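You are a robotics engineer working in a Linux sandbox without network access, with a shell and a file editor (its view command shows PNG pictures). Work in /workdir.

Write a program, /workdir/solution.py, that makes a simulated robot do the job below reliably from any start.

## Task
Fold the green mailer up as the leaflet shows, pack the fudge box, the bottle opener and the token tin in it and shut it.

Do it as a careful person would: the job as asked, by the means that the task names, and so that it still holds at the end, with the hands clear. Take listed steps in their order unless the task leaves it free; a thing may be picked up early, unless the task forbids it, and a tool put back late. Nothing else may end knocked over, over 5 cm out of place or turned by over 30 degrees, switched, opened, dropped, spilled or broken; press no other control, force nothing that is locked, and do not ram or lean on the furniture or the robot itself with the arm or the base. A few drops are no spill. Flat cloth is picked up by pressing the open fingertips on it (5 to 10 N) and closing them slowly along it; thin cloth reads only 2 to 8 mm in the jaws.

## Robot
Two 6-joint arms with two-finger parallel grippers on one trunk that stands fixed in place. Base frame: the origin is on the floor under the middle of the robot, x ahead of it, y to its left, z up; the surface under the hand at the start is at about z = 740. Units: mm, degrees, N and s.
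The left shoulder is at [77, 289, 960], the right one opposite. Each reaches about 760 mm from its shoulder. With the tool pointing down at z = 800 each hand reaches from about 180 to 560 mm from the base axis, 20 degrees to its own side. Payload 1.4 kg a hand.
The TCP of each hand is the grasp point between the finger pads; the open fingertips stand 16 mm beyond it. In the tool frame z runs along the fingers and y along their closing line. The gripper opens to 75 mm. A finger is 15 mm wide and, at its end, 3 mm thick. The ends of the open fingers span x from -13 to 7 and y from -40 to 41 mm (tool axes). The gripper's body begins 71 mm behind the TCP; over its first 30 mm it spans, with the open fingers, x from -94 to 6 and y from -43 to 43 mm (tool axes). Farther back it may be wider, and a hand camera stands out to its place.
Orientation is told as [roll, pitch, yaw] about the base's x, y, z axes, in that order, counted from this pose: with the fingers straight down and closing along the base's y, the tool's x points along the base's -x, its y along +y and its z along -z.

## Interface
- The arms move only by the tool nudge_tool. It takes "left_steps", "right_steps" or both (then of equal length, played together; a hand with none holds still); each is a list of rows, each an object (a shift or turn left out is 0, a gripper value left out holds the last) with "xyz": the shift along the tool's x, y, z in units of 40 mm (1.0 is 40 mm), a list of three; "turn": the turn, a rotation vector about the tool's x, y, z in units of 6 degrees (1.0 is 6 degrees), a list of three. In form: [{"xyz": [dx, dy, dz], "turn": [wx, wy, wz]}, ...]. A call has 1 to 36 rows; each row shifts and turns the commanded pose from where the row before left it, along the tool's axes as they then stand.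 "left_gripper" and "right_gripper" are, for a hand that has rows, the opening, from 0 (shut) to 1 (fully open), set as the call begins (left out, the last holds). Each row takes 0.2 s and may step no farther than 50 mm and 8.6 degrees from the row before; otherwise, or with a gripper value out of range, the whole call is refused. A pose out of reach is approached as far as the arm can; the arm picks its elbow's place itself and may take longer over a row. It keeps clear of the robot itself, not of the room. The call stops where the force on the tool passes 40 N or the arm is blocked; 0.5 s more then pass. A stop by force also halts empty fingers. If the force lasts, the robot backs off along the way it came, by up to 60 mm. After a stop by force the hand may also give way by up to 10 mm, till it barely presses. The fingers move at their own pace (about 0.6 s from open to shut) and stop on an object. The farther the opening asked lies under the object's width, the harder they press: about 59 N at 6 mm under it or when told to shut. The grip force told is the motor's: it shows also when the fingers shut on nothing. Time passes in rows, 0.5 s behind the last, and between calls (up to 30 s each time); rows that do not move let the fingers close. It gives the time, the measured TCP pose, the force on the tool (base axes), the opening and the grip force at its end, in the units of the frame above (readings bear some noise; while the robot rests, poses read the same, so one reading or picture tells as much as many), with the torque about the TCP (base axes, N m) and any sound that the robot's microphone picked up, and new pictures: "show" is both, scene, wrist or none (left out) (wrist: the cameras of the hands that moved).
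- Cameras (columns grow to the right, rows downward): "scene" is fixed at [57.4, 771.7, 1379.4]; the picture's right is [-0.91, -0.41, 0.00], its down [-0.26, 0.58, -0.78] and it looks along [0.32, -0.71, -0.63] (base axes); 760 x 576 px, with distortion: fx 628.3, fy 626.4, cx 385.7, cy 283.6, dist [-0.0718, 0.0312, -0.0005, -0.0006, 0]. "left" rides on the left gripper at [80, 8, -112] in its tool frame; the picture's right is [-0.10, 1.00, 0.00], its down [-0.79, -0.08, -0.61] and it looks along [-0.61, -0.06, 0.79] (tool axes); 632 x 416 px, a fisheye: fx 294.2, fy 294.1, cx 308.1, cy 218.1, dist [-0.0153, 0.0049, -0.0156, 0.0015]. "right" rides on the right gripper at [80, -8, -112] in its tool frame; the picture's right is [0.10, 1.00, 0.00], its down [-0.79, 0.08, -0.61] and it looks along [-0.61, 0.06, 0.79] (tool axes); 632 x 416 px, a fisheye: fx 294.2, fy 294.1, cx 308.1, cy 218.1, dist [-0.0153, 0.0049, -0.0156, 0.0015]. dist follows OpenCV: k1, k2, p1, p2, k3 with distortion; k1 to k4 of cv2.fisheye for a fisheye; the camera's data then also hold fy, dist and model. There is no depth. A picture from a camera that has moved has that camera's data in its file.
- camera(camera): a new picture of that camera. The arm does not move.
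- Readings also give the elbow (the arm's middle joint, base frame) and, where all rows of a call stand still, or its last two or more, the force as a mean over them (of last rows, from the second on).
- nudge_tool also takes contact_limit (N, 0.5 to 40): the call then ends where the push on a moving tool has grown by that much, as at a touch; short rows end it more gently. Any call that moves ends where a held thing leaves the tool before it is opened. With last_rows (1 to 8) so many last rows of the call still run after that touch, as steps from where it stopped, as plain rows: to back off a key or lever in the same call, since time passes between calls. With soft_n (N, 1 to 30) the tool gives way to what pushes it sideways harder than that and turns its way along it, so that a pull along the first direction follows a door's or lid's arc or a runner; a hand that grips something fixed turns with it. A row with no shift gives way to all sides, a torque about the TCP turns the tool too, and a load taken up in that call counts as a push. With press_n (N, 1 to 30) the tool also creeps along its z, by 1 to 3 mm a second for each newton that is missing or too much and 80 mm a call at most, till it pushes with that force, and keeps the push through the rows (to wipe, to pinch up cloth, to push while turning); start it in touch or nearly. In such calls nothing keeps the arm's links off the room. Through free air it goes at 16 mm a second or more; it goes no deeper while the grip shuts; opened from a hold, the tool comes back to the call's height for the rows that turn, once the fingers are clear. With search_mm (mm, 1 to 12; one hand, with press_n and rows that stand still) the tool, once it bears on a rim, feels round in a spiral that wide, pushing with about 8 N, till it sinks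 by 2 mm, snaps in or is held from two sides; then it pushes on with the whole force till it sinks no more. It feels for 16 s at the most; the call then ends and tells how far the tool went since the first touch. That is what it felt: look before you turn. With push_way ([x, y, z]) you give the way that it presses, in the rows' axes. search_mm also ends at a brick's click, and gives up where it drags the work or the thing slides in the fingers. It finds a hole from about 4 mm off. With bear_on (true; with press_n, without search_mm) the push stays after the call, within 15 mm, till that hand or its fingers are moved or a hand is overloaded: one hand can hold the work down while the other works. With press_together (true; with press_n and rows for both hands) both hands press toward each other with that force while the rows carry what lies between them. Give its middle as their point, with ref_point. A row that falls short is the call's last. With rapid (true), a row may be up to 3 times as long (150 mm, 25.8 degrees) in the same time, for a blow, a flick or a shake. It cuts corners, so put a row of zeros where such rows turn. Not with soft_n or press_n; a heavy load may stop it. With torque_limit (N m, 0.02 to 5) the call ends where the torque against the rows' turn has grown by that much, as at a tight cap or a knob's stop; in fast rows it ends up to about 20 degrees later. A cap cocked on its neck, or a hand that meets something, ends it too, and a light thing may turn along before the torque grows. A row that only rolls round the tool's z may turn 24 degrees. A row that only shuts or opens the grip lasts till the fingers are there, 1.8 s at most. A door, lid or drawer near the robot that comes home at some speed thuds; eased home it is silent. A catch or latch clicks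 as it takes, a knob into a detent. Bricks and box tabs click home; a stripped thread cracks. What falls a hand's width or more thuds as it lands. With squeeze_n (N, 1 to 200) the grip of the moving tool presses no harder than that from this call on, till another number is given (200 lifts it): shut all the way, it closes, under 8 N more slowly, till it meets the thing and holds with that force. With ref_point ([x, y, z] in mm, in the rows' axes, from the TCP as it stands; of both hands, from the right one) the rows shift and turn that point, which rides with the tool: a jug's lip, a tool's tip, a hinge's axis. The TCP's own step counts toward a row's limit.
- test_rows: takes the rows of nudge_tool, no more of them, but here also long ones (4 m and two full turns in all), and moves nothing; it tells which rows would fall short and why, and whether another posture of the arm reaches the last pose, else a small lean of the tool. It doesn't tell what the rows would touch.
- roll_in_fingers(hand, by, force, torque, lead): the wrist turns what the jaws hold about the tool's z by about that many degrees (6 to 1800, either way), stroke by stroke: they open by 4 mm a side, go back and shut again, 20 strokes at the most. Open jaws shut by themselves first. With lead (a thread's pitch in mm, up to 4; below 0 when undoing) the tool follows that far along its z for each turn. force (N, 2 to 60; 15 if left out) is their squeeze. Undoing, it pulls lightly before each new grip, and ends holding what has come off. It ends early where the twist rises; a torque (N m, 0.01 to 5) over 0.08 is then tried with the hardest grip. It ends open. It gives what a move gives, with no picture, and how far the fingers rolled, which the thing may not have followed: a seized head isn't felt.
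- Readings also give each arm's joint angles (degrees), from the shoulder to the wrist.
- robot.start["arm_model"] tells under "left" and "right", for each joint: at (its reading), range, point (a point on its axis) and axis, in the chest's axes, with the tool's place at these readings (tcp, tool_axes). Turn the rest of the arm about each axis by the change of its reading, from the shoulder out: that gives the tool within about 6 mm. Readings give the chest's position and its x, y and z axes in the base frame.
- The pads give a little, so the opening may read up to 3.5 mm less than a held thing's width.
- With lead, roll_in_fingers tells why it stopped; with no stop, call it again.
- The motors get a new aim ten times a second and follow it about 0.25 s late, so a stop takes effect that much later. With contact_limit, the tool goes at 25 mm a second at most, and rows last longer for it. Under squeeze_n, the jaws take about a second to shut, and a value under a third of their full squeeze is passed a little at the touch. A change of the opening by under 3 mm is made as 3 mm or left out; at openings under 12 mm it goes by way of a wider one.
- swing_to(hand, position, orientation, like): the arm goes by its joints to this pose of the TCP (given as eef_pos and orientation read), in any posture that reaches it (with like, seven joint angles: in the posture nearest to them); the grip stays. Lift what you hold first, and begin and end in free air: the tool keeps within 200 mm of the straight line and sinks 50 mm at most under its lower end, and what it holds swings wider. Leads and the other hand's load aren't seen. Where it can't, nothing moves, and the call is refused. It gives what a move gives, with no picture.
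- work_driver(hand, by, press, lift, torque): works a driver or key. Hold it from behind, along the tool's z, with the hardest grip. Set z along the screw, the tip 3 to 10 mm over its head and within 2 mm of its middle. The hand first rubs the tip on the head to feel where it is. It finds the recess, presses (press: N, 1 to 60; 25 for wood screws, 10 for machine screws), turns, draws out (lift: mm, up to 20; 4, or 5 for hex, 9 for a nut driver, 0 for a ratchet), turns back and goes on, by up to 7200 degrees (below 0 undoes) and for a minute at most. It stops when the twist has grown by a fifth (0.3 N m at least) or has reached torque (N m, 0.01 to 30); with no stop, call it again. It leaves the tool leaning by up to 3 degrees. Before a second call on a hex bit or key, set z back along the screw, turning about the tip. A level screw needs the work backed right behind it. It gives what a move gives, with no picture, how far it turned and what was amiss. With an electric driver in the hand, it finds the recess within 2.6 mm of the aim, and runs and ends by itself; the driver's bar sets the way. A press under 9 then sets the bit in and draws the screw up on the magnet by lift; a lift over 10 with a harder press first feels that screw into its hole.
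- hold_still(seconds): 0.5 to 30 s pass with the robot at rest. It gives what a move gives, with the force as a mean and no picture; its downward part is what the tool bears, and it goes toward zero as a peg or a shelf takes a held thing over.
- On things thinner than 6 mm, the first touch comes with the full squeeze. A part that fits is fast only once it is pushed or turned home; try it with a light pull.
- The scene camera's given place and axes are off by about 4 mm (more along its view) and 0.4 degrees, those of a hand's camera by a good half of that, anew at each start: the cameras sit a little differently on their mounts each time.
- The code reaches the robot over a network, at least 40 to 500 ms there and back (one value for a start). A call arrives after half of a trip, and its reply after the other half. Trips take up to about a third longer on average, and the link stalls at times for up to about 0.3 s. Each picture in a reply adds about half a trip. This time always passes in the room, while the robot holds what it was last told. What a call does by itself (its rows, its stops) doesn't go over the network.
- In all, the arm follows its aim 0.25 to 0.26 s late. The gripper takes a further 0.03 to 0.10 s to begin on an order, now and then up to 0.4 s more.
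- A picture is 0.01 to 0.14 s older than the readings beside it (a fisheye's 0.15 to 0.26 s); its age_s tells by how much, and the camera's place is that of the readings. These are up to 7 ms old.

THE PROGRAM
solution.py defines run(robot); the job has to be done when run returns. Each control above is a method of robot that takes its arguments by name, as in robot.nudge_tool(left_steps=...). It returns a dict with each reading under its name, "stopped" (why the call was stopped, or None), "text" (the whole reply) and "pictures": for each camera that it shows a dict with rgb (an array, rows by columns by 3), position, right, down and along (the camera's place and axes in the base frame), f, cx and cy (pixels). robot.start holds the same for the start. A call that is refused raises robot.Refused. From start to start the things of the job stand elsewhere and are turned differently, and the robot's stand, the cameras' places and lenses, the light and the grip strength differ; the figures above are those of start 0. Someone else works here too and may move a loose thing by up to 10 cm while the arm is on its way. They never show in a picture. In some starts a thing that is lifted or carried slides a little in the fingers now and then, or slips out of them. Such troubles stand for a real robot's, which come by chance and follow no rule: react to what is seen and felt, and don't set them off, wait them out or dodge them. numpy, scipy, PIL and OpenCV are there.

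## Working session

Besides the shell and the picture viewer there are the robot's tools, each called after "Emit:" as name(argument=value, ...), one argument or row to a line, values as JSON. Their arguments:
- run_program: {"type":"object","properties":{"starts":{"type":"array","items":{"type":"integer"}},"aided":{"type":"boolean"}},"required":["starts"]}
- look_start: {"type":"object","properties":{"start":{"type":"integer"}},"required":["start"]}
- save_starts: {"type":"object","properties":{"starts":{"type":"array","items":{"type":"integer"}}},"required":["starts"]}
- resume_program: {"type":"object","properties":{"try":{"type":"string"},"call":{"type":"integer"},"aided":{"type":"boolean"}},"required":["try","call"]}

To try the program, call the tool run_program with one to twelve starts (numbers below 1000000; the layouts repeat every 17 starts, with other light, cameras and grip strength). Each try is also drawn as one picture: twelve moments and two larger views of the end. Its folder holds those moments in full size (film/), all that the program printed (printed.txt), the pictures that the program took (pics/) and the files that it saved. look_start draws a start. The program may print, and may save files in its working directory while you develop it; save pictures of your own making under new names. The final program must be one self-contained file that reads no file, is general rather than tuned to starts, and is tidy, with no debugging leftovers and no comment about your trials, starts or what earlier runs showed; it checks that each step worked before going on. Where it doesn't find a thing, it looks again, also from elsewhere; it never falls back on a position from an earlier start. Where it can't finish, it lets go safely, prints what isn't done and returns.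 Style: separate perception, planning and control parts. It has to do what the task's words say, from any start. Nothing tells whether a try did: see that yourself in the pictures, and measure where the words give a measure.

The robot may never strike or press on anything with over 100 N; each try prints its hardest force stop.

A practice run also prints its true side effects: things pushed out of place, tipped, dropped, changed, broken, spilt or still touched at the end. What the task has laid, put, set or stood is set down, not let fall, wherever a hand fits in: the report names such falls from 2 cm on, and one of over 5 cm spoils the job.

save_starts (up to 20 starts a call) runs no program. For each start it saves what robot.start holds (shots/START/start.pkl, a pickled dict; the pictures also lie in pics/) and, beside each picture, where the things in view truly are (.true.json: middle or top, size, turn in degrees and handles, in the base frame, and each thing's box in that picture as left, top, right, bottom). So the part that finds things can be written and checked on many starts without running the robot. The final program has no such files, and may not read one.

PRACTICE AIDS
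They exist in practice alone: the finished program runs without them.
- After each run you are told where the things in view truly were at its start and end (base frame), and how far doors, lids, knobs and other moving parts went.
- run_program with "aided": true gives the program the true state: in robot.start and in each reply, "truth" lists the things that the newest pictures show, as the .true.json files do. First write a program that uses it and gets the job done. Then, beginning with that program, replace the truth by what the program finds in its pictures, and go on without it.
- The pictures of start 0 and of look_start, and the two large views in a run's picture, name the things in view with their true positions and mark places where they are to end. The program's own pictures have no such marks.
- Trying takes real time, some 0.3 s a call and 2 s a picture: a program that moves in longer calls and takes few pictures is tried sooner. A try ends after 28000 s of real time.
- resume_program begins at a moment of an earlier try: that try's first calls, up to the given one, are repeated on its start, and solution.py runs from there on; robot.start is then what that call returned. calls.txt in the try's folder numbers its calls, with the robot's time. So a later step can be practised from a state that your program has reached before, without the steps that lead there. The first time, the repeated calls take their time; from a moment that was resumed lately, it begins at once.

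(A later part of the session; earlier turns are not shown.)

```bash
cd /workdir && ./sg 050_start76 09 11 "M,front,back,R outer,R top,R inner,L outer,L top,L inner,R back ear,R front ear" | cut -c1-250
```

```text
== 09 roll the right side 557.6
568.3 ear held [96.1 25.8 35.8] lag [0.9 -1.8 -0.9] w 2.2 F [6 5] Lbe=76.7 M=[415 -1 742 -92 0] Rbe=90 Rfe=80.2 back=83.4
571.1 ear down [92.3 21.8 31.2] lag [2.7 -3.8 -5.2] w 2.7 F [6 13] M=[416 0 741 -92 0] Rbe=90.4 Rfe=80.5 back=89.7 front=85.3
576.4 ear up [91.1 23.6 34.4] lag [1.1 0.2 -0.8] w 2.7 F [5 4] M=[418 4 744 -92 2] Rbe=89 Rfe=80.2 back=87.8
579.4 ear free [196.9 -43.9 117.8] lag [0.1 -2.1 -4.8] w 35.9 F [5 5] M=[418 5 742 -93 0] Rbe=80.5
587.1 tipped [43.8 -61.1 51.5] lag [-2.1 0.1 0.9] w 2.6 F [6 2] Lo=5.4 M=[413 10 754 -92 7] back=87.2 front=87.4
588.9 under [217.4 -16.3 6.5] lag [-1.4 1.3 2.5] w 0 F [5 5] Lo=5.5 M=[414 10 754 -92 7]
591.7 down [34.6 -59.7 46.3] lag [0.4 -1.3 -2.3] w 29.6 F [6 5] M=[416 5 743 -92 1] Rbe=80.4 Ri=1.8 Ro=3.9 Rt=2.1 back=87.3 front=85.3
607.6 raised [124.7 -16.7 76.2] lag [0.3 1.7 -1.2] w 0 F [27 5] Lfe=80.9 M=[416 6 741 -92 0] Rbe=85.3 Rfe=84.6 Ri=3.6 Ro=64.6 Rt=4.8 back=84.6 front=83.0
610.8 upright [95 -30.2 67.7] lag [-2.2 10.2 2.8] w 46.4 F [27 5] Rbe=98.7 Rfe=96.5 Ri=10.9 Ro=91.1 Rt=22.8 back=84.4 front=82.9
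613.6 rolled [72.7 -19.1 64.4] lag [5.4 -0.9 -3.1] w 46.8 F [26 6] Rbe=91.2 Rfe=92.4 Ri=9.4 Ro=90.5 Rt=75.6 back=84.3
615.5 down 0.4 [73.5 -18.6 58.7] lag [4 -1.4 -1.8] w 46.8 F [26 7] Rbe=89.6 Rfe=91.6 Ri=13.3 Ro=90.1 Rt=84.4 front=83.5
617.3 down 0.7 [75.5 -18.2 47.4] lag [1.5 -1.8 -1.4] w 46.8 F [26 6] Rbe=89.5 Rfe=90.5 Ri=29.8 Ro=89.6 Rt=90.6 back=84.4 front=84.3
618.9 down 0.4 [72 -18.1 31.5] lag [5 -1.9 1.5] w 46.8 F [26 6] Rfe=89.9 Ri=43.9 Ro=89.4 Rt=92.5 back=84.7 front=84.7
620.5 near [76.8 -18.5 17.9] lag [9.7 -1.5 -2.7] w 28.1 F [26 6] Rbe=89.8 Rfe=89.8 Ri=60.7 Ro=90.2 Rt=98.6 back=86 front=86.1
622.5 shut [86.9 -17.3 18.5] lag [8.1 -2.7 1.5] w 8.7 F [26 8] M=[416 6 741 -91 0] Rbe=89.6 Rfe=89.6 Ri=111.6 Ro=90 Rt=68.4 front=86.0
625 tilt [86.5 -18 17.8] lag [8.5 -2 -0.3] w 9.4 F [26 10] M=[417 6 741 -91 0] Rbe=90 Rfe=90 Ri=106.9 Ro=90.4 Rt=73.2
  TXT 626.8 heard: click click
626.8 dragged [86.9 -18.3 10.7] lag [8.1 -1.7 -2] w 9.4 F [25 22] M=[417 6 741 -92 0] Ri=100 Rt=80.3 back=86.1 front=86.1
628.9 open [95.5 -21.9 17.7] lag [-0.5 1.9 0.3] w 45.2 F [26 5] Rbe=89.5 Rfe=89.5 Ri=98.6 Ro=89.6 Rt=80.7 back=87.6 front=87.7
637 pressed [92.1 -16.9 65] lag [-0.1 1.9 2] w 0 F [24 24] Rbe=90 Rfe=90 Ri=98.4 Ro=90.4 Rt=80.9 back=88 front=88.1
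642.7 SEEN [412.2 10.5] -91.1 front:90 back:89 Rfe:85 Rbe:84 Ro:91 Rt:93 Ri:-56
   ERR [1.1 -0.1 0.4] {'Rfe': [85 90] 'Rt': [93 81]}
== 10 roll the left side 642.7
651.3 tipped [43.8 -63.9 51] lag [-2.1 2.9 1.4] w 2.6 F [1 5] M=[414 4 757 -92 8] Rbe=89.5 Rfe=89.5 Ri=98.2 Ro=89.6 Rt=81.1 back=88.2 front=88.2
653.1 under [217.5 -16.3 5.7] lag [-1.5 1.3 3.3] w 0 F [6 5] 
656 down [36.2 -59.8 43.6] lag [-1.2 -1.2 0.4] w 30.4 F [6 5] Li=2.7 Lo=4.1 Lt=3 M=[418 6 744 -92 1]
672 raised [125.5 -15.7 78.6] lag [-0.5 0.7 -3.6] w 0 F [4 27] Lbe=87.1 Lfe=87.4 Li=3.2 Lo=69 Lt=4.3 M=[418 3 741 -92 0] front=88.1
675 upright [97.8 -27.7 67.8] lag [-5 7.7 2.7] w 46.4 F [6 27] Lbe=90.1 Lfe=90.1 Li=11.4 Lo=90.4 Lt=33 Ri=98.1
677.8 rolled [75.6 -18.5 64.9] lag [2.5 -1.5 -3.6] w 46.6 F [7 28] Lbe=90 Lfe=90 Li=9.4 Lt=76.3
679.5 down -0.4 [76.1 -18.5 57.8] lag [1.5 -1.5 -1] w 46.6 F [7 27] Lt=89.3 M=[418 4 741 -92 0]
681.3 down -0.7 [73.5 -17.8 50] lag [3.6 -2.2 -3.9] w 46.6 F [8 25] Lbe=89.9 Lfe=89.9 Li=12.1 Lo=90.3 Lt=99.3
  TXT 682.9 the left forearm leant on something up to 7 N
682.9 down -0.5 [72.8 -12.4 45.5] lag [4.2 -7.6 -12.5] w 46.8 F [11 26] Lbe=90 Lfe=90 Li=18.5 Lo=90.4 Lt=99.6
  TXT 685.3 the left forearm leant on something up to 8 N
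689.2 near [82.6 -9.8 20] lag [3.9 -10.2 -4.8] w 28.2 F [6 25] Lbe=89.8 Lfe=89.8 Li=60 Lo=90.3 Lt=99 front=88.2
691.2 shut [93.2 -8.7 20.6] lag [1.8 -11.3 -0.6] w 8.3 F [8 25] Lbe=89.6 Lfe=89.6 Li=110.9 Lo=90 Lt=69.2 M=[419 4 741 -92 0]
693.8 tilt [92.7 -10 20] lag [2.4 -10 -2.5] w 9.5 F [10 25] Lbe=90 Lfe=90 Li=106.5 Lo=90.4 Lt=73.7
  TXT 695.6 heard: click click
695.6 dragged [92.9 -9.7 13.4] lag [2.1 -10.3 -4.7] w 9.7 F [22 25] Li=99.7 Lt=80.6
TROUBLE  2 (left hand):  40 N 
710 SEEN [416.4 6.7] -91.9 front:88 back:90 Lfe:89 Lbe:89 Lo:90 Lt:93 Li:87 Rt:88 Ri:-50
   ERR [2.3 0.1 -0.4] {'Lt': [93 81] 'Li': [87 98] 'Rfe': [85 90] 'Ro': [93 90] 'Rt': [88 81] 'Ri': [-50 98]}
== 11 pack the fudge box 710.0
```

```bash
cd /workdir && for s in 56 61 62 76; do echo "#### $s"; ./sg 050_start$s 04 06 "front,back,lid" | grep -E "drive|pushed|SEEN|==" | sed -E 's/ w 0 F.*\] / /' | cut -c1-110 | awk '/== 05/{f=1} {if(!f || NR>0) print}' | grep -vE "front=([0-9]|[0-9][0-9]|1[0-2][0-9])(\.[0-9])?( |$).*drive" | tail -24; done | cut -c1-120 | head -110
```

```text
#### 56
336.7 drive 0 0 [6.8 10.2 38.5] lag [-6.8 5.6 -6.3] Lbe=-22.9 Rbe=-22.9 back=145.2 lid=-5
337.9 drive 0.7 -0.7 [6.8 8 34.4] lag [-6.8 4.8 -6.9] Lbe=-32.3 Rbe=-32.3 back=148.7 lid=-10.3
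339.1 drive 2.2 -1.4 [6.7 3.8 24.8] lag [-6.7 6.6 -2.3] Lbe=-67.2 Rbe=-67.2 back=158.7 lid=-25.5
340.3 drive 2 -2 [6.4 3.4 23.4] lag [-6.4 6.9 -0.8] Lbe=-74.4 Rbe=-74.4 back=160.1 lid=-27.6
341.6 drive 1.2 -2.7 [6.2 3.4 23.4] lag [-6.2 6.9 -0.8] Lbe=-74.9 Rbe=-74.9 back=160.2 lid=-27.8
342.8 drive 0.4 -3 [6.1 3.5 23.4] lag [-6.1 6.9 -0.9] Lbe=-75.3 Rbe=-75.3 back=160.3 lid=-27.9
345.6 pushed [-2.8 81 51.2] lag [2.8 -0 -2.6] Lbe=-40.7 Rbe=-40.7 back=93.1 front=17.8 lid=-10.5
353.4 SEEN [423.8 -5] -3 front:20 back:94 lid:-13 tuck:18 Lbe:-42 Lw:-3 Rbe:-40
== 05 raise the front wall 353.4
363 drive 0 0 [33.6 -113.9 12.8] lag [-3.6 -4.1 -1.8] Lbe=-40.6 Rbe=-40.6 back=91.9 front=21.7
364.4 drive -0.6 -0.4 [35.6 -109.9 26] lag [-5.6 1.9 -1] front=32.3
366 drive -0.3 -0.9 [38.8 -97 42.5] lag [-8.8 14 -3.5] front=51.4
367.6 drive 1.8 -1.8 [33.1 -37.8 57.1] lag [-3.1 -11.2 -9.1] front=109
369.8 drive 0.6 -2.1 [36.3 -23.2 40.5] lag [-6.3 -3.8 1.5] front=131.8
371.4 drive -0 -2.7 [36.7 -18.8 36.4] lag [-6.7 -1.2 -1.4] Lfe=-3.6 Rfe=-3.6 front=138.2
372.6 drive 0 0 [38.6 -16.1 33.6] lag [-8.6 0.3 -1.5] Lfe=-8.1 Rfe=-8.1 front=141.4
373.7 drive 0.6 -0.9 [38.2 -14.8 30.5] lag [-8.2 1.9 -3] Lfe=-16.5 Rfe=-16.5 front=145.2
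374.9 drive 2 -1.7 [37.3 -13 27.5] lag [-7.3 2.7 -4.9] Lfe=-25.1 Rfe=-25.1 front=148.5
376.1 drive 4.2 -2.4 [37.4 -11.8 25.8] lag [-7.4 1.4 -3.2] Lfe=-33.1 Rfe=-33.1 front=150.9
377.3 drive 5.6 -3 [37.2 -10.7 23.7] lag [-7.2 0.4 -1.2] Lfe=-44.4 Rfe=-44.4 front=153.9
378.6 drive 6.2 -3 [37.1 -9 19.8] lag [-7.1 -1.3 2.8] Lfe=-63 Rfe=-63 front=159.4
381.1 pushed [30.1 -82.4 45.6] lag [-0.1 1.4 3] Lfe=-34.5 Rfe=-34.5 back=91.3 front=92.1
386.8 SEEN [423.9 -3.9] -7.4 front:90 Lfe:-34 Lw:-7 Rfe:-32
== 06 turn the mailer 386.8
#### 61
387.8 drive 0 0 [6.4 11.3 37.8] lag [-6.4 4.5 -5.6] Lbe=-21.6 Rbe=-21.6 back=144.7 lid=-4.9
389 drive 0.8 -0.6 [6.7 9.2 33.3] lag [-6.7 3.7 -5.8] Lbe=-30 Rbe=-30 back=148.1 front=15.8 lid=-10.1
390.1 drive 2.1 -1.3 [6.7 6.8 26] lag [-6.7 3.5 -3.5] Lbe=-54.3 Rbe=-54.3 back=154.8 lid=-20.4
391.2 drive 2.8 -2 [6.5 4.9 21.8] lag [-6.5 5.5 0.7] Lbe=-73.8 Rbe=-73.8 back=160 front=15.7 lid=-28.2
392.3 drive 1.7 -2.6 [6.1 4.9 21.9] lag [-6.1 5.4 0.6] Lbe=-74.6 Rbe=-74.6 back=160.2 lid=-28.5
393.5 drive 0.6 -3 [5.9 5.1 22] lag [-5.9 5.2 0.5] Lbe=-74.9 Rbe=-74.9 front=15.6
396.2 pushed [-0 80.3 49.5] lag [0 0.7 -0.8] Lbe=-39.8 Rbe=-39.8 back=92 front=15.4 lid=-10.7
403.8 SEEN [420.4 -2] -5.8 front:18 back:91 lid:-11 tuck:10 Lbe:-40 Rbe:-40
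== 05 raise the front wall 403.8
412.8 drive 0 0 [36.2 -112.7 11.8] lag [-6.2 -5.3 -0.8] back=90.3 front=20
414.2 drive -0.8 -0.6 [34.5 -110.1 26.2] lag [-4.5 2.1 -1.2] front=25.4
415.9 drive -0.5 -1.1 [38.6 -102.7 40.1] lag [-8.6 19.7 -1.1] front=37.7
417.4 drive 2.5 -1.9 [36.6 -38.1 55.7] lag [-6.6 -10.9 -7.7] back=90.4 front=107
419.6 drive 1.2 -2.6 [37.7 -22 38.5] lag [-7.7 -5 3.5] front=132.3
421.1 drive 0.3 -3 [36.7 -18.1 35.2] lag [-6.7 -1.9 -0.2] Lfe=-3.5 Rfe=-3.5 front=138.2
422.2 drive 0 0 [38.3 -16.4 31.7] lag [-8.3 0.6 0.5] Lfe=-8.1 Rfe=-8.1 front=141.5
423.4 drive -0 -0.8 [37.1 -14.5 29] lag [-7.1 1.7 -1.5] Lfe=-16.6 Rfe=-16.6 front=145.2
424.5 drive 0.8 -1.5 [36 -12.8 26.3] lag [-6 2.4 -3.8] Lfe=-24.9 Rfe=-24.9 front=148.5
425.6 drive 2.6 -2.1 [36 -11.8 24.8] lag [-6 1.5 -2.2] Lfe=-33 Rfe=-33 front=150.9
426.8 drive 3.7 -2.7 [35.5 -10.9 23.1] lag [-5.5 0.5 -0.5] Lfe=-43.3 Rfe=-43.3 front=153.5
427.9 drive 3.9 -3 [35.2 -9.5 20.2] lag [-5.2 -0.8 2.3] Lfe=-58.3 Rfe=-58.3 front=157.8
430.5 pushed [34.7 -82.7 44.7] lag [-4.7 1.7 3.9] Lfe=-32.9 Rfe=-32.9 back=90 front=91.4
435.9 SEEN [417.7 3.2] -10.1 front:90 Lfe:-33 Rfe:-31
== 06 turn the mailer 435.9
#### 62
386.4 drive 0 0 [8.3 11.2 38.1] lag [-8.3 4.7 -5.9] Lbe=-25.5 Rbe=-25.5 back=146.2 lid=-7
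387.4 drive 0.9 -0.8 [8.4 9.1 33.8] lag [-8.4 3.7 -6.3] Lbe=-34.7 Rbe=-34.7 back=149.3 lid=-11.7
388.4 drive 2.3 -1.7 [8.1 5 23.7] lag [-8.1 5.3 -1.1] Lbe=-70.2 Rbe=-70.2 back=159.5 front=18.4 lid=-27.3
389.3 drive 1.9 -2.5 [7.8 4.9 23.1] lag [-7.8 5.4 -0.5] Lbe=-75.1 Rbe=-75.1 back=160.4 lid=-28.6
390.3 drive 1.2 -3 [7.7 5.2 22.9] lag [-7.7 5.1 -0.4] Lbe=-75.4 Rbe=-75.4
391.2 drive 0.5 -3 [7.7 5.1 23] lag [-7.7 5.2 -0.5] Lbe=-75.6 Rbe=-75.6
393.8 pushed [-2.2 80.5 49.7] lag [2.2 0.5 -1] Lbe=-40.1 Rbe=-40.1 back=91.4 front=18.3 lid=-10.7
401.4 SEEN [425.1 -4.9] -4.3 back:94 lid:-15 tuck:19 Lbe:-40 Rbe:-40
== 05 raise the front wall 401.4
409.3 drive 0 0 [33.2 -113.4 14.4] lag [-3.2 -4.6 -3.4] back=90.3 front=24.2
410.5 drive -0.7 -0.3 [35.8 -108.6 27.6] lag [-5.8 0.6 -2.6] front=35
411.8 drive -0.6 -0.9 [38.8 -96.5 41.5] lag [-8.8 13.5 -2.5] front=53.1
413.2 drive 1.4 -1.8 [34.1 -40.5 54.4] lag [-4.1 -8.5 -6.4] front=108.2
415.1 drive 0.5 -2.2 [34.8 -22.6 39.6] lag [-4.8 -4.4 2.4] front=133.9
416.5 drive -0.3 -2.7 [34.3 -19.2 37.3] lag [-4.3 -0.8 -2.3] Lfe=-3.9 Rfe=-3.9 front=138.6
417.5 drive 0 0 [36 -16.5 34.5] lag [-6 0.7 -2.3] Lfe=-8.5 Rfe=-8.5 front=141.8
418.4 drive 0.9 -0.6 [35.5 -15.4 31.3] lag [-5.5 2.6 -3.8] Lfe=-16.4 Rfe=-16.4 front=145.2
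419.4 drive 2.8 -1.1 [35 -13.8 28.6] lag [-5 3.5 -6.1] Lfe=-24.3 Rfe=-24.3 front=148.5
420.3 drive 5.6 -1.7 [35.1 -12.7 26.6] lag [-5.1 2.4 -4.1] Lfe=-32.1 Rfe=-32.1 front=151
421.3 drive 7.5 -2.2 [35.2 -11.9 24.7] lag [-5.2 1.6 -2.2] Lfe=-42.3 Rfe=-42.3 front=153.7
422.3 drive 8.5 -2.7 [34.9 -10.5 21.7] lag [-4.9 0.2 0.9] Lfe=-57.5 Rfe=-57.5 front=158
424.6 pushed [28.8 -81.3 47] lag [1.2 0.2 1.6] Lfe=-33.1 Rfe=-33.1 back=89.8 front=90.6
429.8 SEEN [426.8 -2.5] -6.7 front:92 Lfe:-32 Rfe:-34
== 06 turn the mailer 429.8
#### 76
324.5 drive 0 0 [9.6 9.5 38.9] lag [-9.6 6.3 -6.8] Lbe=-22 Rbe=-22 back=144.9 lid=-2
325.7 drive 0.7 -1 [10.1 7.9 33.7] lag [-10.1 4.9 -6.2] Lbe=-32.7 Rbe=-32.7 back=148.9 lid=-8.2
327 drive 1.9 -2 [9.4 3.3 23.1] lag [-9.4 7 -0.5] Lbe=-73.1 Rbe=-73.1 back=160 lid=-25.2
328.2 drive 1 -2.9 [9.3 3.5 22.8] lag [-9.3 6.9 -0.2] Lbe=-75.3 Rbe=-75.3 back=160.4 lid=-25.7
329.5 drive -0 -3 [9.2 3.5 22.7] lag [-9.2 6.8 -0.2] Lbe=-75.8 Rbe=-75.8 back=160.5 lid=-25.9
330.7 drive -1 -3 [9.1 3.3 22.7] lag [-9.1 7 -0.2] Lbe=-76.1 Rbe=-76.1 lid=-26
333.8 pushed [0.8 80.5 44.2] lag [-0.8 0.6 4.4] Lbe=-41.4 Rbe=-41.4 back=95.8
341.7 SEEN [395.9 -47.3] 3.7 back:90 lid:-0 tuck:17 Lbe:-40 Rbe:-40 Ro:1
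== 05 raise the front wall 341.7
351.4 drive 0 0 [32.6 -115.2 12.8] lag [-2.6 -2.8 -1.8] front=23.1
352.9 drive -0.4 -0.3 [34.5 -109 26.8] lag [-4.5 1 -1.8] front=37.4
354.6 drive -0.3 -0.7 [35.4 -89.8 45.2] lag [-5.4 6.8 -6.2] front=62.3
356.2 drive 0.9 -1.3 [35.2 -39.6 52.2] lag [-5.2 -9.4 -4.2] front=111.4
358.6 drive -0.3 -1.8 [39.8 -24 38.9] lag [-9.8 -3 3.1] front=133.9
360.3 drive -0.9 -2.8 [38.8 -21.1 36.5] lag [-8.8 1.1 -1.5] Lfe=-2.8 Rfe=-2.8 front=137.9
361.6 drive 0 0 [39.8 -17.4 33.7] lag [-9.8 1.6 -1.5] Lfe=-8.5 Rfe=-8.5 front=141.8
362.8 drive 0.9 -1 [40.1 -16 30.2] lag [-10.1 3.2 -2.7] Lfe=-17.5 Rfe=-17.5 front=145.5
364.1 drive 2.4 -2 [39 -14.7 27] lag [-9 4.4 -4.5] Lfe=-26.3 Rfe=-26.3 front=149.0
365.3 drive 4.8 -2.9 [38.9 -13.3 25.4] lag [-8.9 3 -2.8] Lfe=-35.3 Rfe=-35.3 front=151.5
366.5 drive 6.3 -3 [38.5 -12.2 22.9] lag [-8.5 1.9 -0.4] Lfe=-48.2 Rfe=-48.2 front=155.0
367.8 drive 6.7 -3 [38.5 -10.3 18.6] lag [-8.5 0 3.9] Lfe=-69.1 Rfe=-69.1 front=161.0
370.4 pushed [28 -81.5 47.8] lag [2 0.5 0.8] Lfe=-35.6 Rfe=-35.5 back=89.6 front=92.7
376.1 SEEN [396.9 -47.1] 0.1 front:93 Lfe:-35 Rfe:-35
== 06 turn the mailer 376.1
```

```bash
cd /workdir && ./sg 050_start56 07 09 "front,back,R back ear,R front ear,L back ear,L front ear" | sed -E 's/ w 0 F/ F/' | cut -c1-150
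```

```text
== 07 fold the left ears 424.9
439.2 behind [117.2 106.6 10.7] lag [-6.6 -2.4 4.1] F [11 25] Lbe=-39.1 back=88.8 front=84.7
440.6 steer [-0.4 -0.1  0.4] [123.3 83.2 12] lag [-3.4 -0.8 3.5] F [8 25] Lbe=-13.4 back=96.1
440.6 steer [-0.3 -0.3 -0.3] [-43.7 -17.5 4.1] lag [-2.3 -2.5 -2.1] F [8 25] 
442.1 steer [-0.3  0.2  0.8] [126.8 64.3 12.5] lag [1.2 2.5 3.6] F [7 26] Lbe=6.7
442.1 steer [-0.5 -0.7 -0.5] [-44.1 -17.1 4.1] lag [-1.9 -2.9 -2.1] F [7 26] 
443.9 steer [-0.3 -0.1  0.5] [128.7 56.4 19.2] lag [-0.4 -2.4 -2.7] F [6 26] Lbe=20.7 back=95.9
443.9 steer [-0.7 -1.  -0.8] [-44.1 -17.2 4.1] lag [-1.9 -2.8 -2.1] F [6 26] 
445.7 steer [-1.4 -2.4 -0.5] [132.2 60.3 25.2] lag [-8.7 -19 -8.2] F [9 26] Lbe=24.6 back=95.5
445.7 steer [-1.1 -1.3 -1. ] [-43.1 -17.7 4] lag [-2.9 -2.3 -2] F [9 26] 
447.1 steer [-0.5 -1.5 -1. ] [106.9 24.7 21.9] lag [7.3 7 -4.6] F [2 26] Lbe=83.4 back=92.1
447.1 steer [-1.4 -1.5 -1.2] [-42.9 -17.8 3.9] lag [-3.1 -2.2 -1.9] F [2 26] 
448.6 steer [ 0.6  0.2 -0.9] [93.4 12.6 16.5] lag [8.9 14 1] F [4 27] Lbe=101.3 Rfe=-34.4 back=91.5
448.6 steer [-1.8 -1.7 -1.5] [-42.9 -18.3 3.9] lag [-3.1 -1.7 -1.9] F [4 27] 
449.8 steer [ 0.7  0.6 -0.6] [88.7 22.1 15] lag [0.7 4.1 2.4] F [6 29] Lbe=111.7 back=89.3
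449.8 steer [-2.2 -1.9 -1.7] [-42.7 -18.8 3.6] lag [-3.3 -1.2 -1.6] F [6 29] 
450.9 steer [ 0.6  0.3 -1. ] [78.2 33.1 20.2] lag [-0.4 -2.7 -2.9] F [6 28] Lbe=132.8 back=84
450.9 steer [-2.6 -1.9 -1.7] [-42.9 -19.5 2] lag [-3.1 -0.5 -0] F [6 28] 
454.7 held 
456.8 let go [177.7 25 67] lag [0.8 -8.6 -5.1] F [5 26] Lbe=75.7
459.1 behind [111.8 -108.4 14.7] lag [-1.2 4.1 0.2] F [3 25] 
460.5 steer [0.  0.3 0.1] [119.9 -84.4 14.9] lag [0 2.1 0.6] F [4 26] Lfe=-14 front=87.0
460.5 steer [-0.4 -0.3 -0.3] [-42.8 -17.6 4.2] lag [-3.2 -2.4 -2.2] F [4 26] 
461.9 steer [ 0.1  0.  -0.1] [127.4 -65 17.5] lag [0.6 -1.8 -1.5] F [5 26] Lfe=4.4 front=87.8
461.9 steer [-0.8 -0.6 -0.5] [-42.8 -17.7 4] lag [-3.2 -2.3 -2] F [5 26] 
463.1 steer [ 0.2  0.  -0.4] [127 -53.7 18.5] lag [1.4 -0.2 -2] F [6 27] Lfe=17.5
463.1 steer [-1.2 -0.8 -0.7] [-42.6 -18 3.9] lag [-3.4 -2 -1.9] F [6 27] 
464.3 steer [ 0.2  0.4 -0.3] [123.7 -44.9 16.1] lag [-0.2 3.5 0.8] F [6 27] Lfe=35.2 front=89.3
464.3 steer [-1.6 -1.1 -1. ] [-42.6 -18 3.7] lag [-3.4 -2 -1.7] F [6 27] 
465.6 steer [-0.1  1.  -0.1] [116.5 -36.7 15.7] lag [-2.4 5 1.6] F [5 27] Lfe=59.8 front=90.6
465.6 steer [-2.  -1.3 -1.2] [-42.4 -18 3.8] lag [-3.6 -2 -1.8] F [5 27] 
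466.8 steer [-0.   0.6 -0.4] [102.1 -22.9 19.9] lag [0.2 -3.7 -2.4] F [5 27] Lfe=92.5
466.8 steer [-2.4 -1.5 -1.4] [-42.4 -18 3.8] lag [-3.6 -2 -1.8] F [5 27] 
468 steer [ 0.2  0.2 -0.7] [87 -23.4 20.5] lag [2.4 -2.8 -3] F [5 27] Lfe=115.8 front=87.2
468 steer [-2.9 -1.8 -1.6] [-42.5 -17.9 3.8] lag [-3.5 -2.1 -1.8] F [5 27] 
469.2 steer [ 0.4  0.5 -0.7] [76.5 -32.9 17] lag [1.3 2.5 0.4] F [5 26] Lfe=138.4 front=83.8
469.2 steer [-3.  -2.1 -1.8] [-42.9 -17.6 3.5] lag [-3.1 -2.4 -1.5] F [5 26] 
473 held Lfe=139.8 front=83.5
475 let go [178.3 -7.4 62.3] lag [0.2 -9 -0.3] F [2 25] Lfe=79.9 front=82.6
481.5 SEEN [412 0.6] -89.5 front:83 back:84 Lfe:80 Lbe:80
   ERR [1.8 -1.9 1] {'Lbe': [80 76]}
== 08 fold the right ears 481.5
496.3 behind [121 107.3 8.4] lag [-10.3 -3 6.5] F [27 10] Lbe=75.6 Lfe=79.8 Rbe=-44.1 back=83.9
497.7 steer [-1.5 -0.9  0.7] [132.2 89.9 9.9] lag [-12.3 -7.5 5.5] F [28 7] Rbe=-22.4 back=89.7
497.7 steer [ 0.   0.2 -0.4] [-46 -21.6 5] lag [0 1.6 -3] F [28 7] 
499.1 steer [-2.  -0.5  1.6] [132.5 63.4 8.4] lag [-4.5 3.4 7.7] F [27 7] Rbe=7 back=90.1
499.1 steer [ 0.   0.4 -0.7] [-46 -21.5 5] lag [0 1.5 -3] F [27 7] 
501.1 steer [-1.  -0.1  1. ] [120 50.9 21] lag [8.3 3.1 -4.5] F [27 7] Rbe=31.9 back=90
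501.1 steer [ 0.1  0.5 -1. ] [-46.8 -21 4.7] lag [0.8 1 -2.7] F [27 7] 
502.9 steer [-0.4  0.6  1. ] [118.7 35.2 17.7] lag [4.8 6.2 -0.8] F [26 5] Rbe=55.1 back=91.2
502.9 steer [ 0.1  0.7 -1.4] [-46.2 -21.7 4.8] lag [0.2 1.7 -2.8] F [26 5] 
504.3 steer [0.  1.1 0.8] [110.4 27.7 18.6] lag [3.8 4 -1.4] F [29 6] Rbe=72.6
504.3 steer [ 0.2  0.9 -1.7] [-46.2 -21.7 4.7] lag [0.2 1.7 -2.7] F [29 6] 
505.7 steer [0.5 1.2 0.7] [98.6 25.9 18.5] lag [3.7 0.6 -1.1] F [29 5] Rbe=92.8
505.7 steer [ 0.2  1.  -2.1] [-46.6 -21.3 4.9] lag [0.6 1.3 -2.9] F [29 5] 
506.9 steer [0.7 0.8 0.1] [87.3 29.4 22.3] lag [2.1 -3.2 -4.8] F [27 5] Rbe=113.6 back=86.6
506.9 steer [ 0.3  1.2 -2.4] [-46.4 -21.2 4.8] lag [0.4 1.2 -2.8] F [27 5] 
508.1 steer [ 0.8  0.2 -0.8] [77 35.4 24.3] lag [0.8 -5 -7] F [30 7] Rbe=132.1 back=82
508.1 steer [ 0.4  1.4 -2.6] [-46.7 -21.5 3.9] lag [0.7 1.5 -1.9] F [30 7] 
511.9 held Rbe=132.6
513.9 let go [180.3 22 63.5] lag [-1.8 -5.6 -1.6] F [28 4] Rbe=75.6
516.3 behind [110.8 -105.8 15.5] lag [-0.1 1.5 -0.6] F [26 3] 
517.7 steer [-0.3 -0.4 -0. ] [122.2 -78.9 15.5] lag [-2.2 -3.4 -0.1] F [27 4] Rfe=-8.3 front=86.0
517.7 steer [ 0.   0.1 -0.4] [-46 -20.5 5] lag [0 0.5 -3] F [27 4] 
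519.2 steer [-0.5 -0.5 -0.1] [130.1 -65.9 16.6] lag [-2.1 -0.9 -0.6] F [28 6] Rfe=3.7 front=86.1
519.2 steer [-0.   0.1 -0.7] [-45.8 -20.5 4.9] lag [-0.2 0.5 -2.9] F [28 6] 
520.4 steer [-0.5 -0.7 -0.2] [128.6 -52.2 17.8] lag [-0.3 -1.7 -1.3] F [28 5] Rfe=19 front=86.8
520.4 steer [-0.   0.1 -1.1] [-45.9 -20.2 5] lag [-0.1 0.2 -3] F [28 5] 
521.6 steer [-0.6 -0.3 -0.3] [123.8 -45 17.3] lag [-0.3 3.7 -0.4] F [28 6] Rfe=35.4 front=87.0
521.6 steer [-0.   0.2 -1.3] [-45.9 -20.5 4.3] lag [-0.1 0.5 -2.3] F [28 6] 
522.8 steer [-0.5  0.4 -0.3] [113.7 -37.2 17.3] lag [0.4 5.6 -0.1] F [29 6] Rfe=62 front=87.1
522.8 steer [-0.1  0.3 -1.7] [-45.7 -20.4 4.6] lag [-0.3 0.4 -2.6] F [29 6] 
524.2 steer [-0.3  0.3 -0.6] [100.1 -26.3 20.3] lag [2.2 -0.3 -2.8] F [28 5] Rfe=91.7 front=87.7
524.2 steer [-0.1  0.3 -2. ] [-45.8 -20.4 4.7] lag [-0.2 0.4 -2.7] F [28 5] 
525.4 steer [ 0.   0.1 -1. ] [87.1 -24.1 20.5] lag [2.4 -2.1 -3.1] F [29 5] Rfe=111.2
525.4 steer [-0.1  0.4 -2.3] [-46 -20.4 5] lag [-0 0.4 -3] F [29 5] 
526.8 steer [ 0.3  0.5 -1. ] [75.5 -33.5 17.1] lag [2.4 3 0.2] F [28 5] Rfe=136.1 front=84.2
526.8 steer [-0.1  0.4 -2.7] [-46 -20.2 5] lag [0 0.2 -3] F [28 5] 
530.6 held Rfe=137.1 front=83.4
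532.6 let go [180.1 -5.8 62.1] lag [-1.6 -10.5 -0.2] F [27 3] Rfe=78.5 front=83.0
539 SEEN [412.1 2.6] -89.9 front:82 back:82 Rfe:80 Rbe:80
   ERR [0.9 0.1 0.6] {'Lbe': [79 76] 'Rbe': [80 76]}
== 09 roll the right side 539.0
```

```bash
cd /workdir && ./sg 050_start61 07 11 "front,back,R back ear,R front ear,L back ear,L front ear,L outer,L top,L inner,R outer,R top,R inner,M" | grep -v "steer" | sed -E 's/ w 0 F/ F/' | cut -c1-190
```

```text
== 07 fold the left ears 472.3
485.7 behind [117.2 105.7 11.4] lag [-6.5 -1.5 3.4] F [7 27] Lbe=-35.3 M=[409 1 741 -90 0] back=89.3 front=83.4
500.6 held Lbe=102.4 Lfe=-42.2 back=89.1
502.7 let go [179.8 22.5 64.7] lag [-1.3 -6.2 -2.7] F [4 29] Lbe=43.1 Lfe=-33.3 M=[411 0 741 -91 0] back=81.5 front=81.6
505.1 behind [108.9 -113.5 14.9] lag [1.8 9.3 -0.1] F [3 27] Rbe=-39.5
518.3 held Lfe=149.1 front=83.3
520.2 let go [179.6 -12.2 64.1] lag [-1.1 -4.2 -2.2] F [2 27] Lfe=85.6 M=[412 1 741 -91 0] front=81.5
526.6 SEEN [407.9 0.7] -91.1 front:82 back:82 Lfe:80 Lbe:43
   ERR [0.1 -0.5 0.3] {'Lfe': [80 86] 'Rt': [4 0]}
540.4 behind [113.8 93.3 6.5] lag [-3.1 10.9 8.3] F [8 26] Rbe=-39.3
555.2 held Lbe=131.9 Lfe=94 M=[413 2 741 -91 0]
557.1 let go [179.4 21.2 62.1] lag [-0.9 -4.9 -0.1] F [4 29] Lbe=75 Lfe=85.6
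563.4 SEEN [409.7 1.4] -91.1 front:82 back:83 Lfe:80 Lbe:80
   ERR [0.9 0.2 0.3] {'Lfe': [80 86] 'Lbe': [80 75] 'Rt': [4 0]}
== 08 fold the right ears 563.4
577.5 behind [122.6 108.3 12.4] lag [-11.9 -4 2.5] F [27 9] Lfe=85.5 M=[414 1 741 -91 0] Rbe=-41.8 back=82.1 front=81.3
592.3 held Rbe=136.8
594.2 let go [182.6 21 62] lag [-4.1 -4.7 -0.1] F [29 5] Rbe=78
596.5 behind [111.2 -106.2 15.2] lag [-0.5 2 -0.4] F [27 3] Rfe=-32.3 front=81.7
609.7 held M=[415 0 741 -91 0] Rfe=140.1 front=84.5
611.6 let go [177.5 -7.9 62] lag [1 -8.4 -0.1] F [27 2] Rfe=79.8 front=83.8
618.1 SEEN [411.6 0.9] -90.9 front:84 back:82 Rfe:80 Rbe:80
   ERR [0.8 0.7 0.5] {'Lfe': [80 86] 'Lbe': [80 75] 'Rt': [4 0]}
== 09 roll the right side 618.1
628.9 ear held [95.3 25.3 35.6] lag [1.7 -1.3 -0.6] w 2.7 F [6 4] Lbe=74.9 Lfe=85.4 M=[415 2 742 -91 0] Rbe=89 back=81.8
632.5 ear down [90.8 22.6 31.1] lag [4.2 -4.6 -5.1] w 2.9 F [5 14] M=[416 3 742 -91 0] Rbe=90.2 Rfe=79.7 back=87.5 front=84.3
637.7 ear up [90.7 23.2 32.1] lag [0.1 1.4 1.4] w 2.7 F [5 4] M=[419 8 743 -92 1] Rbe=88.4 Rfe=79.4 back=86.5
640.8 ear free [194.9 -42.2 116.6] lag [2.1 -3.8 -3.6] w 35.6 F [5 4] M=[419 8 741 -92 0] Rbe=78.1
648.2 tipped [44 -61.5 53.7] lag [-2.3 0.5 -1.3] w 2.5 F [5 1] Lo=4.9 M=[414 12 758 -91 7] back=85.1 front=86.3
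649.9 under [216.6 -20.7 5.3] lag [-0.6 5.7 3.7] F [5 5] Lo=5.1 M=[414 11 758 -91 8] front=86.4
652.6 down [37.3 -61.6 43.2] lag [-2.3 0.6 0.8] w 30.4 F [6 5] Lbe=74.8 M=[415 9 743 -91 1] Rbe=78 Ri=1.3 Ro=3.6 Rt=1.6 front=86.3
667.6 raised [125.5 -19.8 74.6] lag [-0.5 4.8 0.4] F [25 3] M=[415 11 741 -91 0] Rbe=83.6 Rfe=84.3 Ri=3.4 Ro=63.6 Rt=4.7 back=81.6 front=82.9
670.2 upright [95.4 -29.1 68.3] lag [-2.6 9.1 2.1] w 46.4 F [25 5] Rbe=104 Rfe=106.7 Ri=10.3 Ro=92.2 Rt=16.2 back=81.4 front=82.7
673 rolled [73.6 -18.9 65.4] lag [4.5 -1.1 -4.2] w 46.6 F [25 6] Rbe=96.6 Rfe=95.2 Ri=10.5 Ro=90.9 Rt=72.6 back=81.2 front=82.6
674.7 down 0.1 [73.7 -18.7 59.5] lag [3.8 -1.3 -2.6] w 46.6 F [25 7] Rbe=96.7 Rfe=93.5 Ri=20.3 Ro=90.7 Rt=77 back=81.7 front=82.8
676.4 down 0.4 [72.7 -17.8 47.3] lag [4.4 -2.2 -1.3] w 46.6 F [25 6] Rbe=95.8 Ri=42.4 Rt=78.1 back=82.1 front=83.0
677.9 down 0.8 [74.2 -19 29.9] lag [2.8 -1 3.1] w 46.6 F [26 5] Rbe=90.9 Rfe=89.9 Ri=61.6 Ro=89 Rt=79.7 back=82.5
679.5 near [77.4 -19.5 12.6] lag [9.2 -0.5 2.6] w 27.9 F [25 3] Rbe=89.3 Rfe=89.3 Ri=82.3 Ro=88.8 Rt=80.5 back=83 front=83.1
681.4 shut [86.6 -19.5 12.4] lag [8.4 -0.5 7.6] w 8.5 F [27 11] Lfe=85.3 M=[415 10 741 -91 0] Rbe=89.6 Rfe=89.6 Ri=112.7 Ro=90 Rt=67.3 back=83.2 front=83.3
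683.3 tilt [87 -20.9 12] lag [8 0.9 5.5] w 9.2 F [25 8] Rbe=90 Rfe=90 Ri=111.4 Ro=90.4 Rt=68.5
685 dragged [87 -19.4 6.7] lag [8 -0.6 2] w 9 F [25 20] Rbe=89.9 Rfe=89.9 Ri=108.8 Ro=90.3 Rt=71.3
TROUBLE  2 (right hand):  40 N 
698.7 SEEN [413.4 11] -90.6 front:87 back:84 Rfe:89 Rbe:89 Ro:90 Rt:93 Ri:87
   ERR [1.6 0.8 0.8] {'Lfe': [80 85] 'Lbe': [80 75] 'Rt': [93 74] 'Ri': [87 105]}
== 10 roll the left side 698.7
709.4 ear held [95 26.3 35.4] lag [2 -2.3 -0.4] w 2.7 F [4 6] Lbe=85.7 M=[425 4 742 -87 0] Ri=105.1 Rt=74 back=83.3
712.8 ear down [92.8 22.7 28.6] lag [2.2 -4.7 -2.6] w 2.7 F [12 4] Lfe=84.4 M=[426 4 743 -87 1] Rbe=89.6 Ri=105.3 back=91.2
717.6 ear up [92 23.9 29.9] lag [0.8 0.9 1.1] w 2.7 F [4 5] Lbe=83 Lfe=80.9 M=[432 -1 744 -84 1] back=91.1
720.6 ear free [193 -42.8 118.1] lag [4 -3.2 -5.1] w 35.6 F [4 4] Lbe=75.1 M=[432 -1 741 -84 0] Rfe=89.5 Rt=73.8
727.8 tipped [42.9 -60.9 51.6] lag [-1.2 -0.1 0.7] w 2.5 F [2 5] M=[416 -13 752 -91 6] Ro=89.8 back=91 front=87.9
729.5 under [214.5 -16.3 8.2] lag [1.5 1.3 0.8] F [6 6] 
732.1 down [33.6 -59.4 46.8] lag [1.4 -1.6 -2.8] w 30.4 F [5 6] M=[419 -8 741 -91 0] front=86.5
747.2 raised [119.5 -16.6 76.2] lag [5.5 1.6 -1.2] F [2 26] Lbe=74.9 front=85.2
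750.1 upright [87.5 -24.4 73.4] lag [5.3 4.4 -2.9] w 46.6 F [4 25] 
753 rolled [77.1 -21.7 57.5] lag [1 1.7 3.8] w 46.6 F [5 25] 
754.8 down -0.7 [79.3 -21.7 52] lag [-1.8 1.7 4.9] w 46.6 F [5 25] 
756.5 down -1.9 [73.1 -25 40] lag [4 5 6] w 46.6 F [6 24] 
758.1 down -1.6 [73.7 -25.2 25.1] lag [3.3 5.2 7.9] w 46.6 F [5 24] 
759.6 near [82.1 -29.2 6.2] lag [4.4 9.2 9] w 27.5 F [2 25] Lfe=82.1
761.5 shut [87.3 -17.4 7.8] lag [7.7 -2.6 12.2] w 2.2 F [12 21] Lfe=86.2 M=[425 -3 741 -94 0] Rfe=89.9 back=90.9 front=82.8
763.4 tilt [87.6 -18.9 6.5] lag [7.4 -1.1 11] w 2.9 F [5 21] Lfe=87 Rfe=89.5 front=83.4
765.2 dragged [88.1 -18 3.6] lag [7 -2 5.1] w 2.7 F [19 21] Lfe=86.8 front=85.0
767.3 open [94.9 -21.3 15.4] lag [0.1 1.3 2.6] w 44.8 F [5 23] Lfe=85.6
775 pressed [122.9 -38.6 20.4] lag [-30.9 23.6 46.6] F [2 22] front=86.1
782.5 shut [89.7 -17 20] lag [5.3 -3 0] w 2.2 F [3 20] Lbe=74.8 Lfe=85.8 M=[426 -1 741 -94 0] Ri=105.4 Rt=73.6 back=90.8 front=85.0
784.5 tilt [89 -15.1 16.6] lag [6.1 -4.9 0.9] w 2.9 F [10 20] Lfe=86.7 Rfe=89.6 front=89.3
786.2 dragged [90.4 -14.7 4.1] lag [4.7 -5.3 4.6] w 3.2 F [17 21] Lfe=86.5 Ri=105.6 Rt=73.5 front=91.3
788.4 open [98.2 -18.4 15.8] lag [-3.2 -1.6 2.2] w 44.8 F [5 22] Lfe=85.6 Ri=105.8 Rt=73.3 front=90.9
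796 pressed [92.2 -12 59.2] lag [-0.2 -3 7.8] F [20 20] Lfe=86.5 front=91.3
803.4 shut [91.7 -17.7 19.3] lag [3.3 -2.3 0.7] w 2.2 F [4 20] Lfe=85.5 M=[427 1 741 -95 0] Ri=106.4 Rt=72.7 front=89.8
805.3 tilt [91.3 -17.1 17.6] lag [3.7 -2.9 -0.1] w 3.1 F [12 20] Lfe=86.2 front=91.3
807 dragged [92.1 -16.4 7.4] lag [2.9 -3.6 1.3] w 3.1 F [21 21] Lfe=86.3 front=91.2
TROUBLE  2 (left hand):  40 N 
820.7 SEEN [425.7 0] -94.4 front:88 back:92 Lfe:89 Lbe:89 Lo:-4 Lt:20 Li:-13
   ERR [1.9 0.9 1] {'Lfe': [89 86] 'Lbe': [89 75] 'Lt': [20 1] 'Li': [-13 1]}
829.3 tipped [45 -62.5 47.7] lag [-3.2 1.5 4.7] w 2.5 F [1 6] Lfe=85.5 M=[427 -6 754 -94 7] Ri=106.7 Rt=72.3 back=90.6 front=87.8
831 under [217.4 -17.8 5.9] lag [-1.4 2.8 3.1] F [6 6] front=87.9
833.7 down [33.4 -57.7 45.1] lag [1.6 -3.3 -1.1] w 30.4 F [6 5] Li=2.5 Lo=4 M=[433 0 745 -95 2] Rfe=89.5 front=85.1
848.9 raised [126.9 -14.5 73.3] lag [-1.9 -0.5 1.7] F [3 24] Lbe=85.8 Lfe=86 Li=2.8 Lo=67.2 Lt=4.1 M=[433 -2 741 -95 0] Rbe=89.5 Ri=109.3 Ro=89.9 Rt=69.3
851.7 upright [97.1 -27.3 68.9] lag [-4.3 7.3 1.5] w 47.3 F [6 26] Lbe=90.3 Lfe=90.5 Li=11.3 Lo=90.5 Lt=29.3 Rbe=88.9 Rfe=88.9 Ri=88.7 Ro=86.1 Rt=52
854.4 rolled [75.2 -16.6 64.2] lag [3 -3.4 -3] w 47.5 F [6 25] Lbe=90 Lfe=90 Li=9.7 Lo=90.4 Lt=76.4 M=[434 -2 741 -95 0] front=85.0
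856.1 down -0.3 [76.3 -16.2 57.2] lag [1.2 -3.8 -0.3] w 47.5 F [6 25] Lt=89.4
857.9 down -0.6 [74.2 -15.9 47.4] lag [2.8 -4.1 -1.3] w 47.5 F [7 25] Li=20.1 Lt=94.1 Ri=88.2 Ro=86 Rt=52.6 front=85.1
859.9 down -0.6 [75.6 -17.8 31.4] lag [1.4 -2.2 1.6] w 46.8 F [6 25] Lbe=89.8 Lfe=89.8 Li=38.1 Lo=90.2 Lt=95.6 Rfe=89 Ri=88.1 front=85.4
861.4 near [84 -18.5 15.8] lag [2.5 -1.5 -0.5] w 28.4 F [7 24] Lbe=89.7 Lfe=89.7 Li=63.7 Lt=96.4 Rbe=89 Ri=88.4 Rt=52.4 front=85.6
863.3 shut [93.8 -18.1 16.5] lag [1.2 -1.9 3.5] w 8.5 F [7 25] Lbe=89.6 Lfe=89.6 Li=112.1 Lo=90 Lt=67.9 Ri=89.1 Rt=51.7
865.2 tilt [93.5 -17.9 15.4] lag [1.5 -2.1 2.1] w 9.4 F [9 24] Lbe=90 Lfe=90 Li=108.4 Lo=90.4 Lt=71.7
  TXT 867.1 heard: click click
867.1 dragged [94.1 -17.9 5.3] lag [0.9 -2.1 3.4] w 9.4 F [22 23] Li=100.4 Lt=79.9 M=[434 -1 741 -95 0] Ri=89
869.2 open [96.8 -21.6 15.4] lag [-1.8 1.6 2.6] w 44.6 F [5 25] Lbe=89.5 Lfe=89.5 Li=99.2 Lo=89.6 Lt=80.1 Rfe=89.1 Ri=89.6 Rt=51.1 front=87.3
876.9 pressed [91.9 -10.4 64.3] lag [0.1 -4.6 2.7] F [21 23] Lbe=90 Lfe=90 Li=88.5 Lo=90.4 Lt=91.9 Ri=89.5 Rt=51.3 front=87.9
881.8 SEEN [427.9 -14.4] -91.9 front:83 back:89 Lfe:89 Lbe:89 Lo:87 Lt:102 Li:87 Ro:54
   ERR [2.2 -3.5 1.5] {'Lt': [102 92] 'Rfe': [89 85] 'Rbe': [89 85] 'Ro': [54 50] 'Rt': [74 45] 'Ri': [105 64]}
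== 11 pack the fudge box 881.8
```

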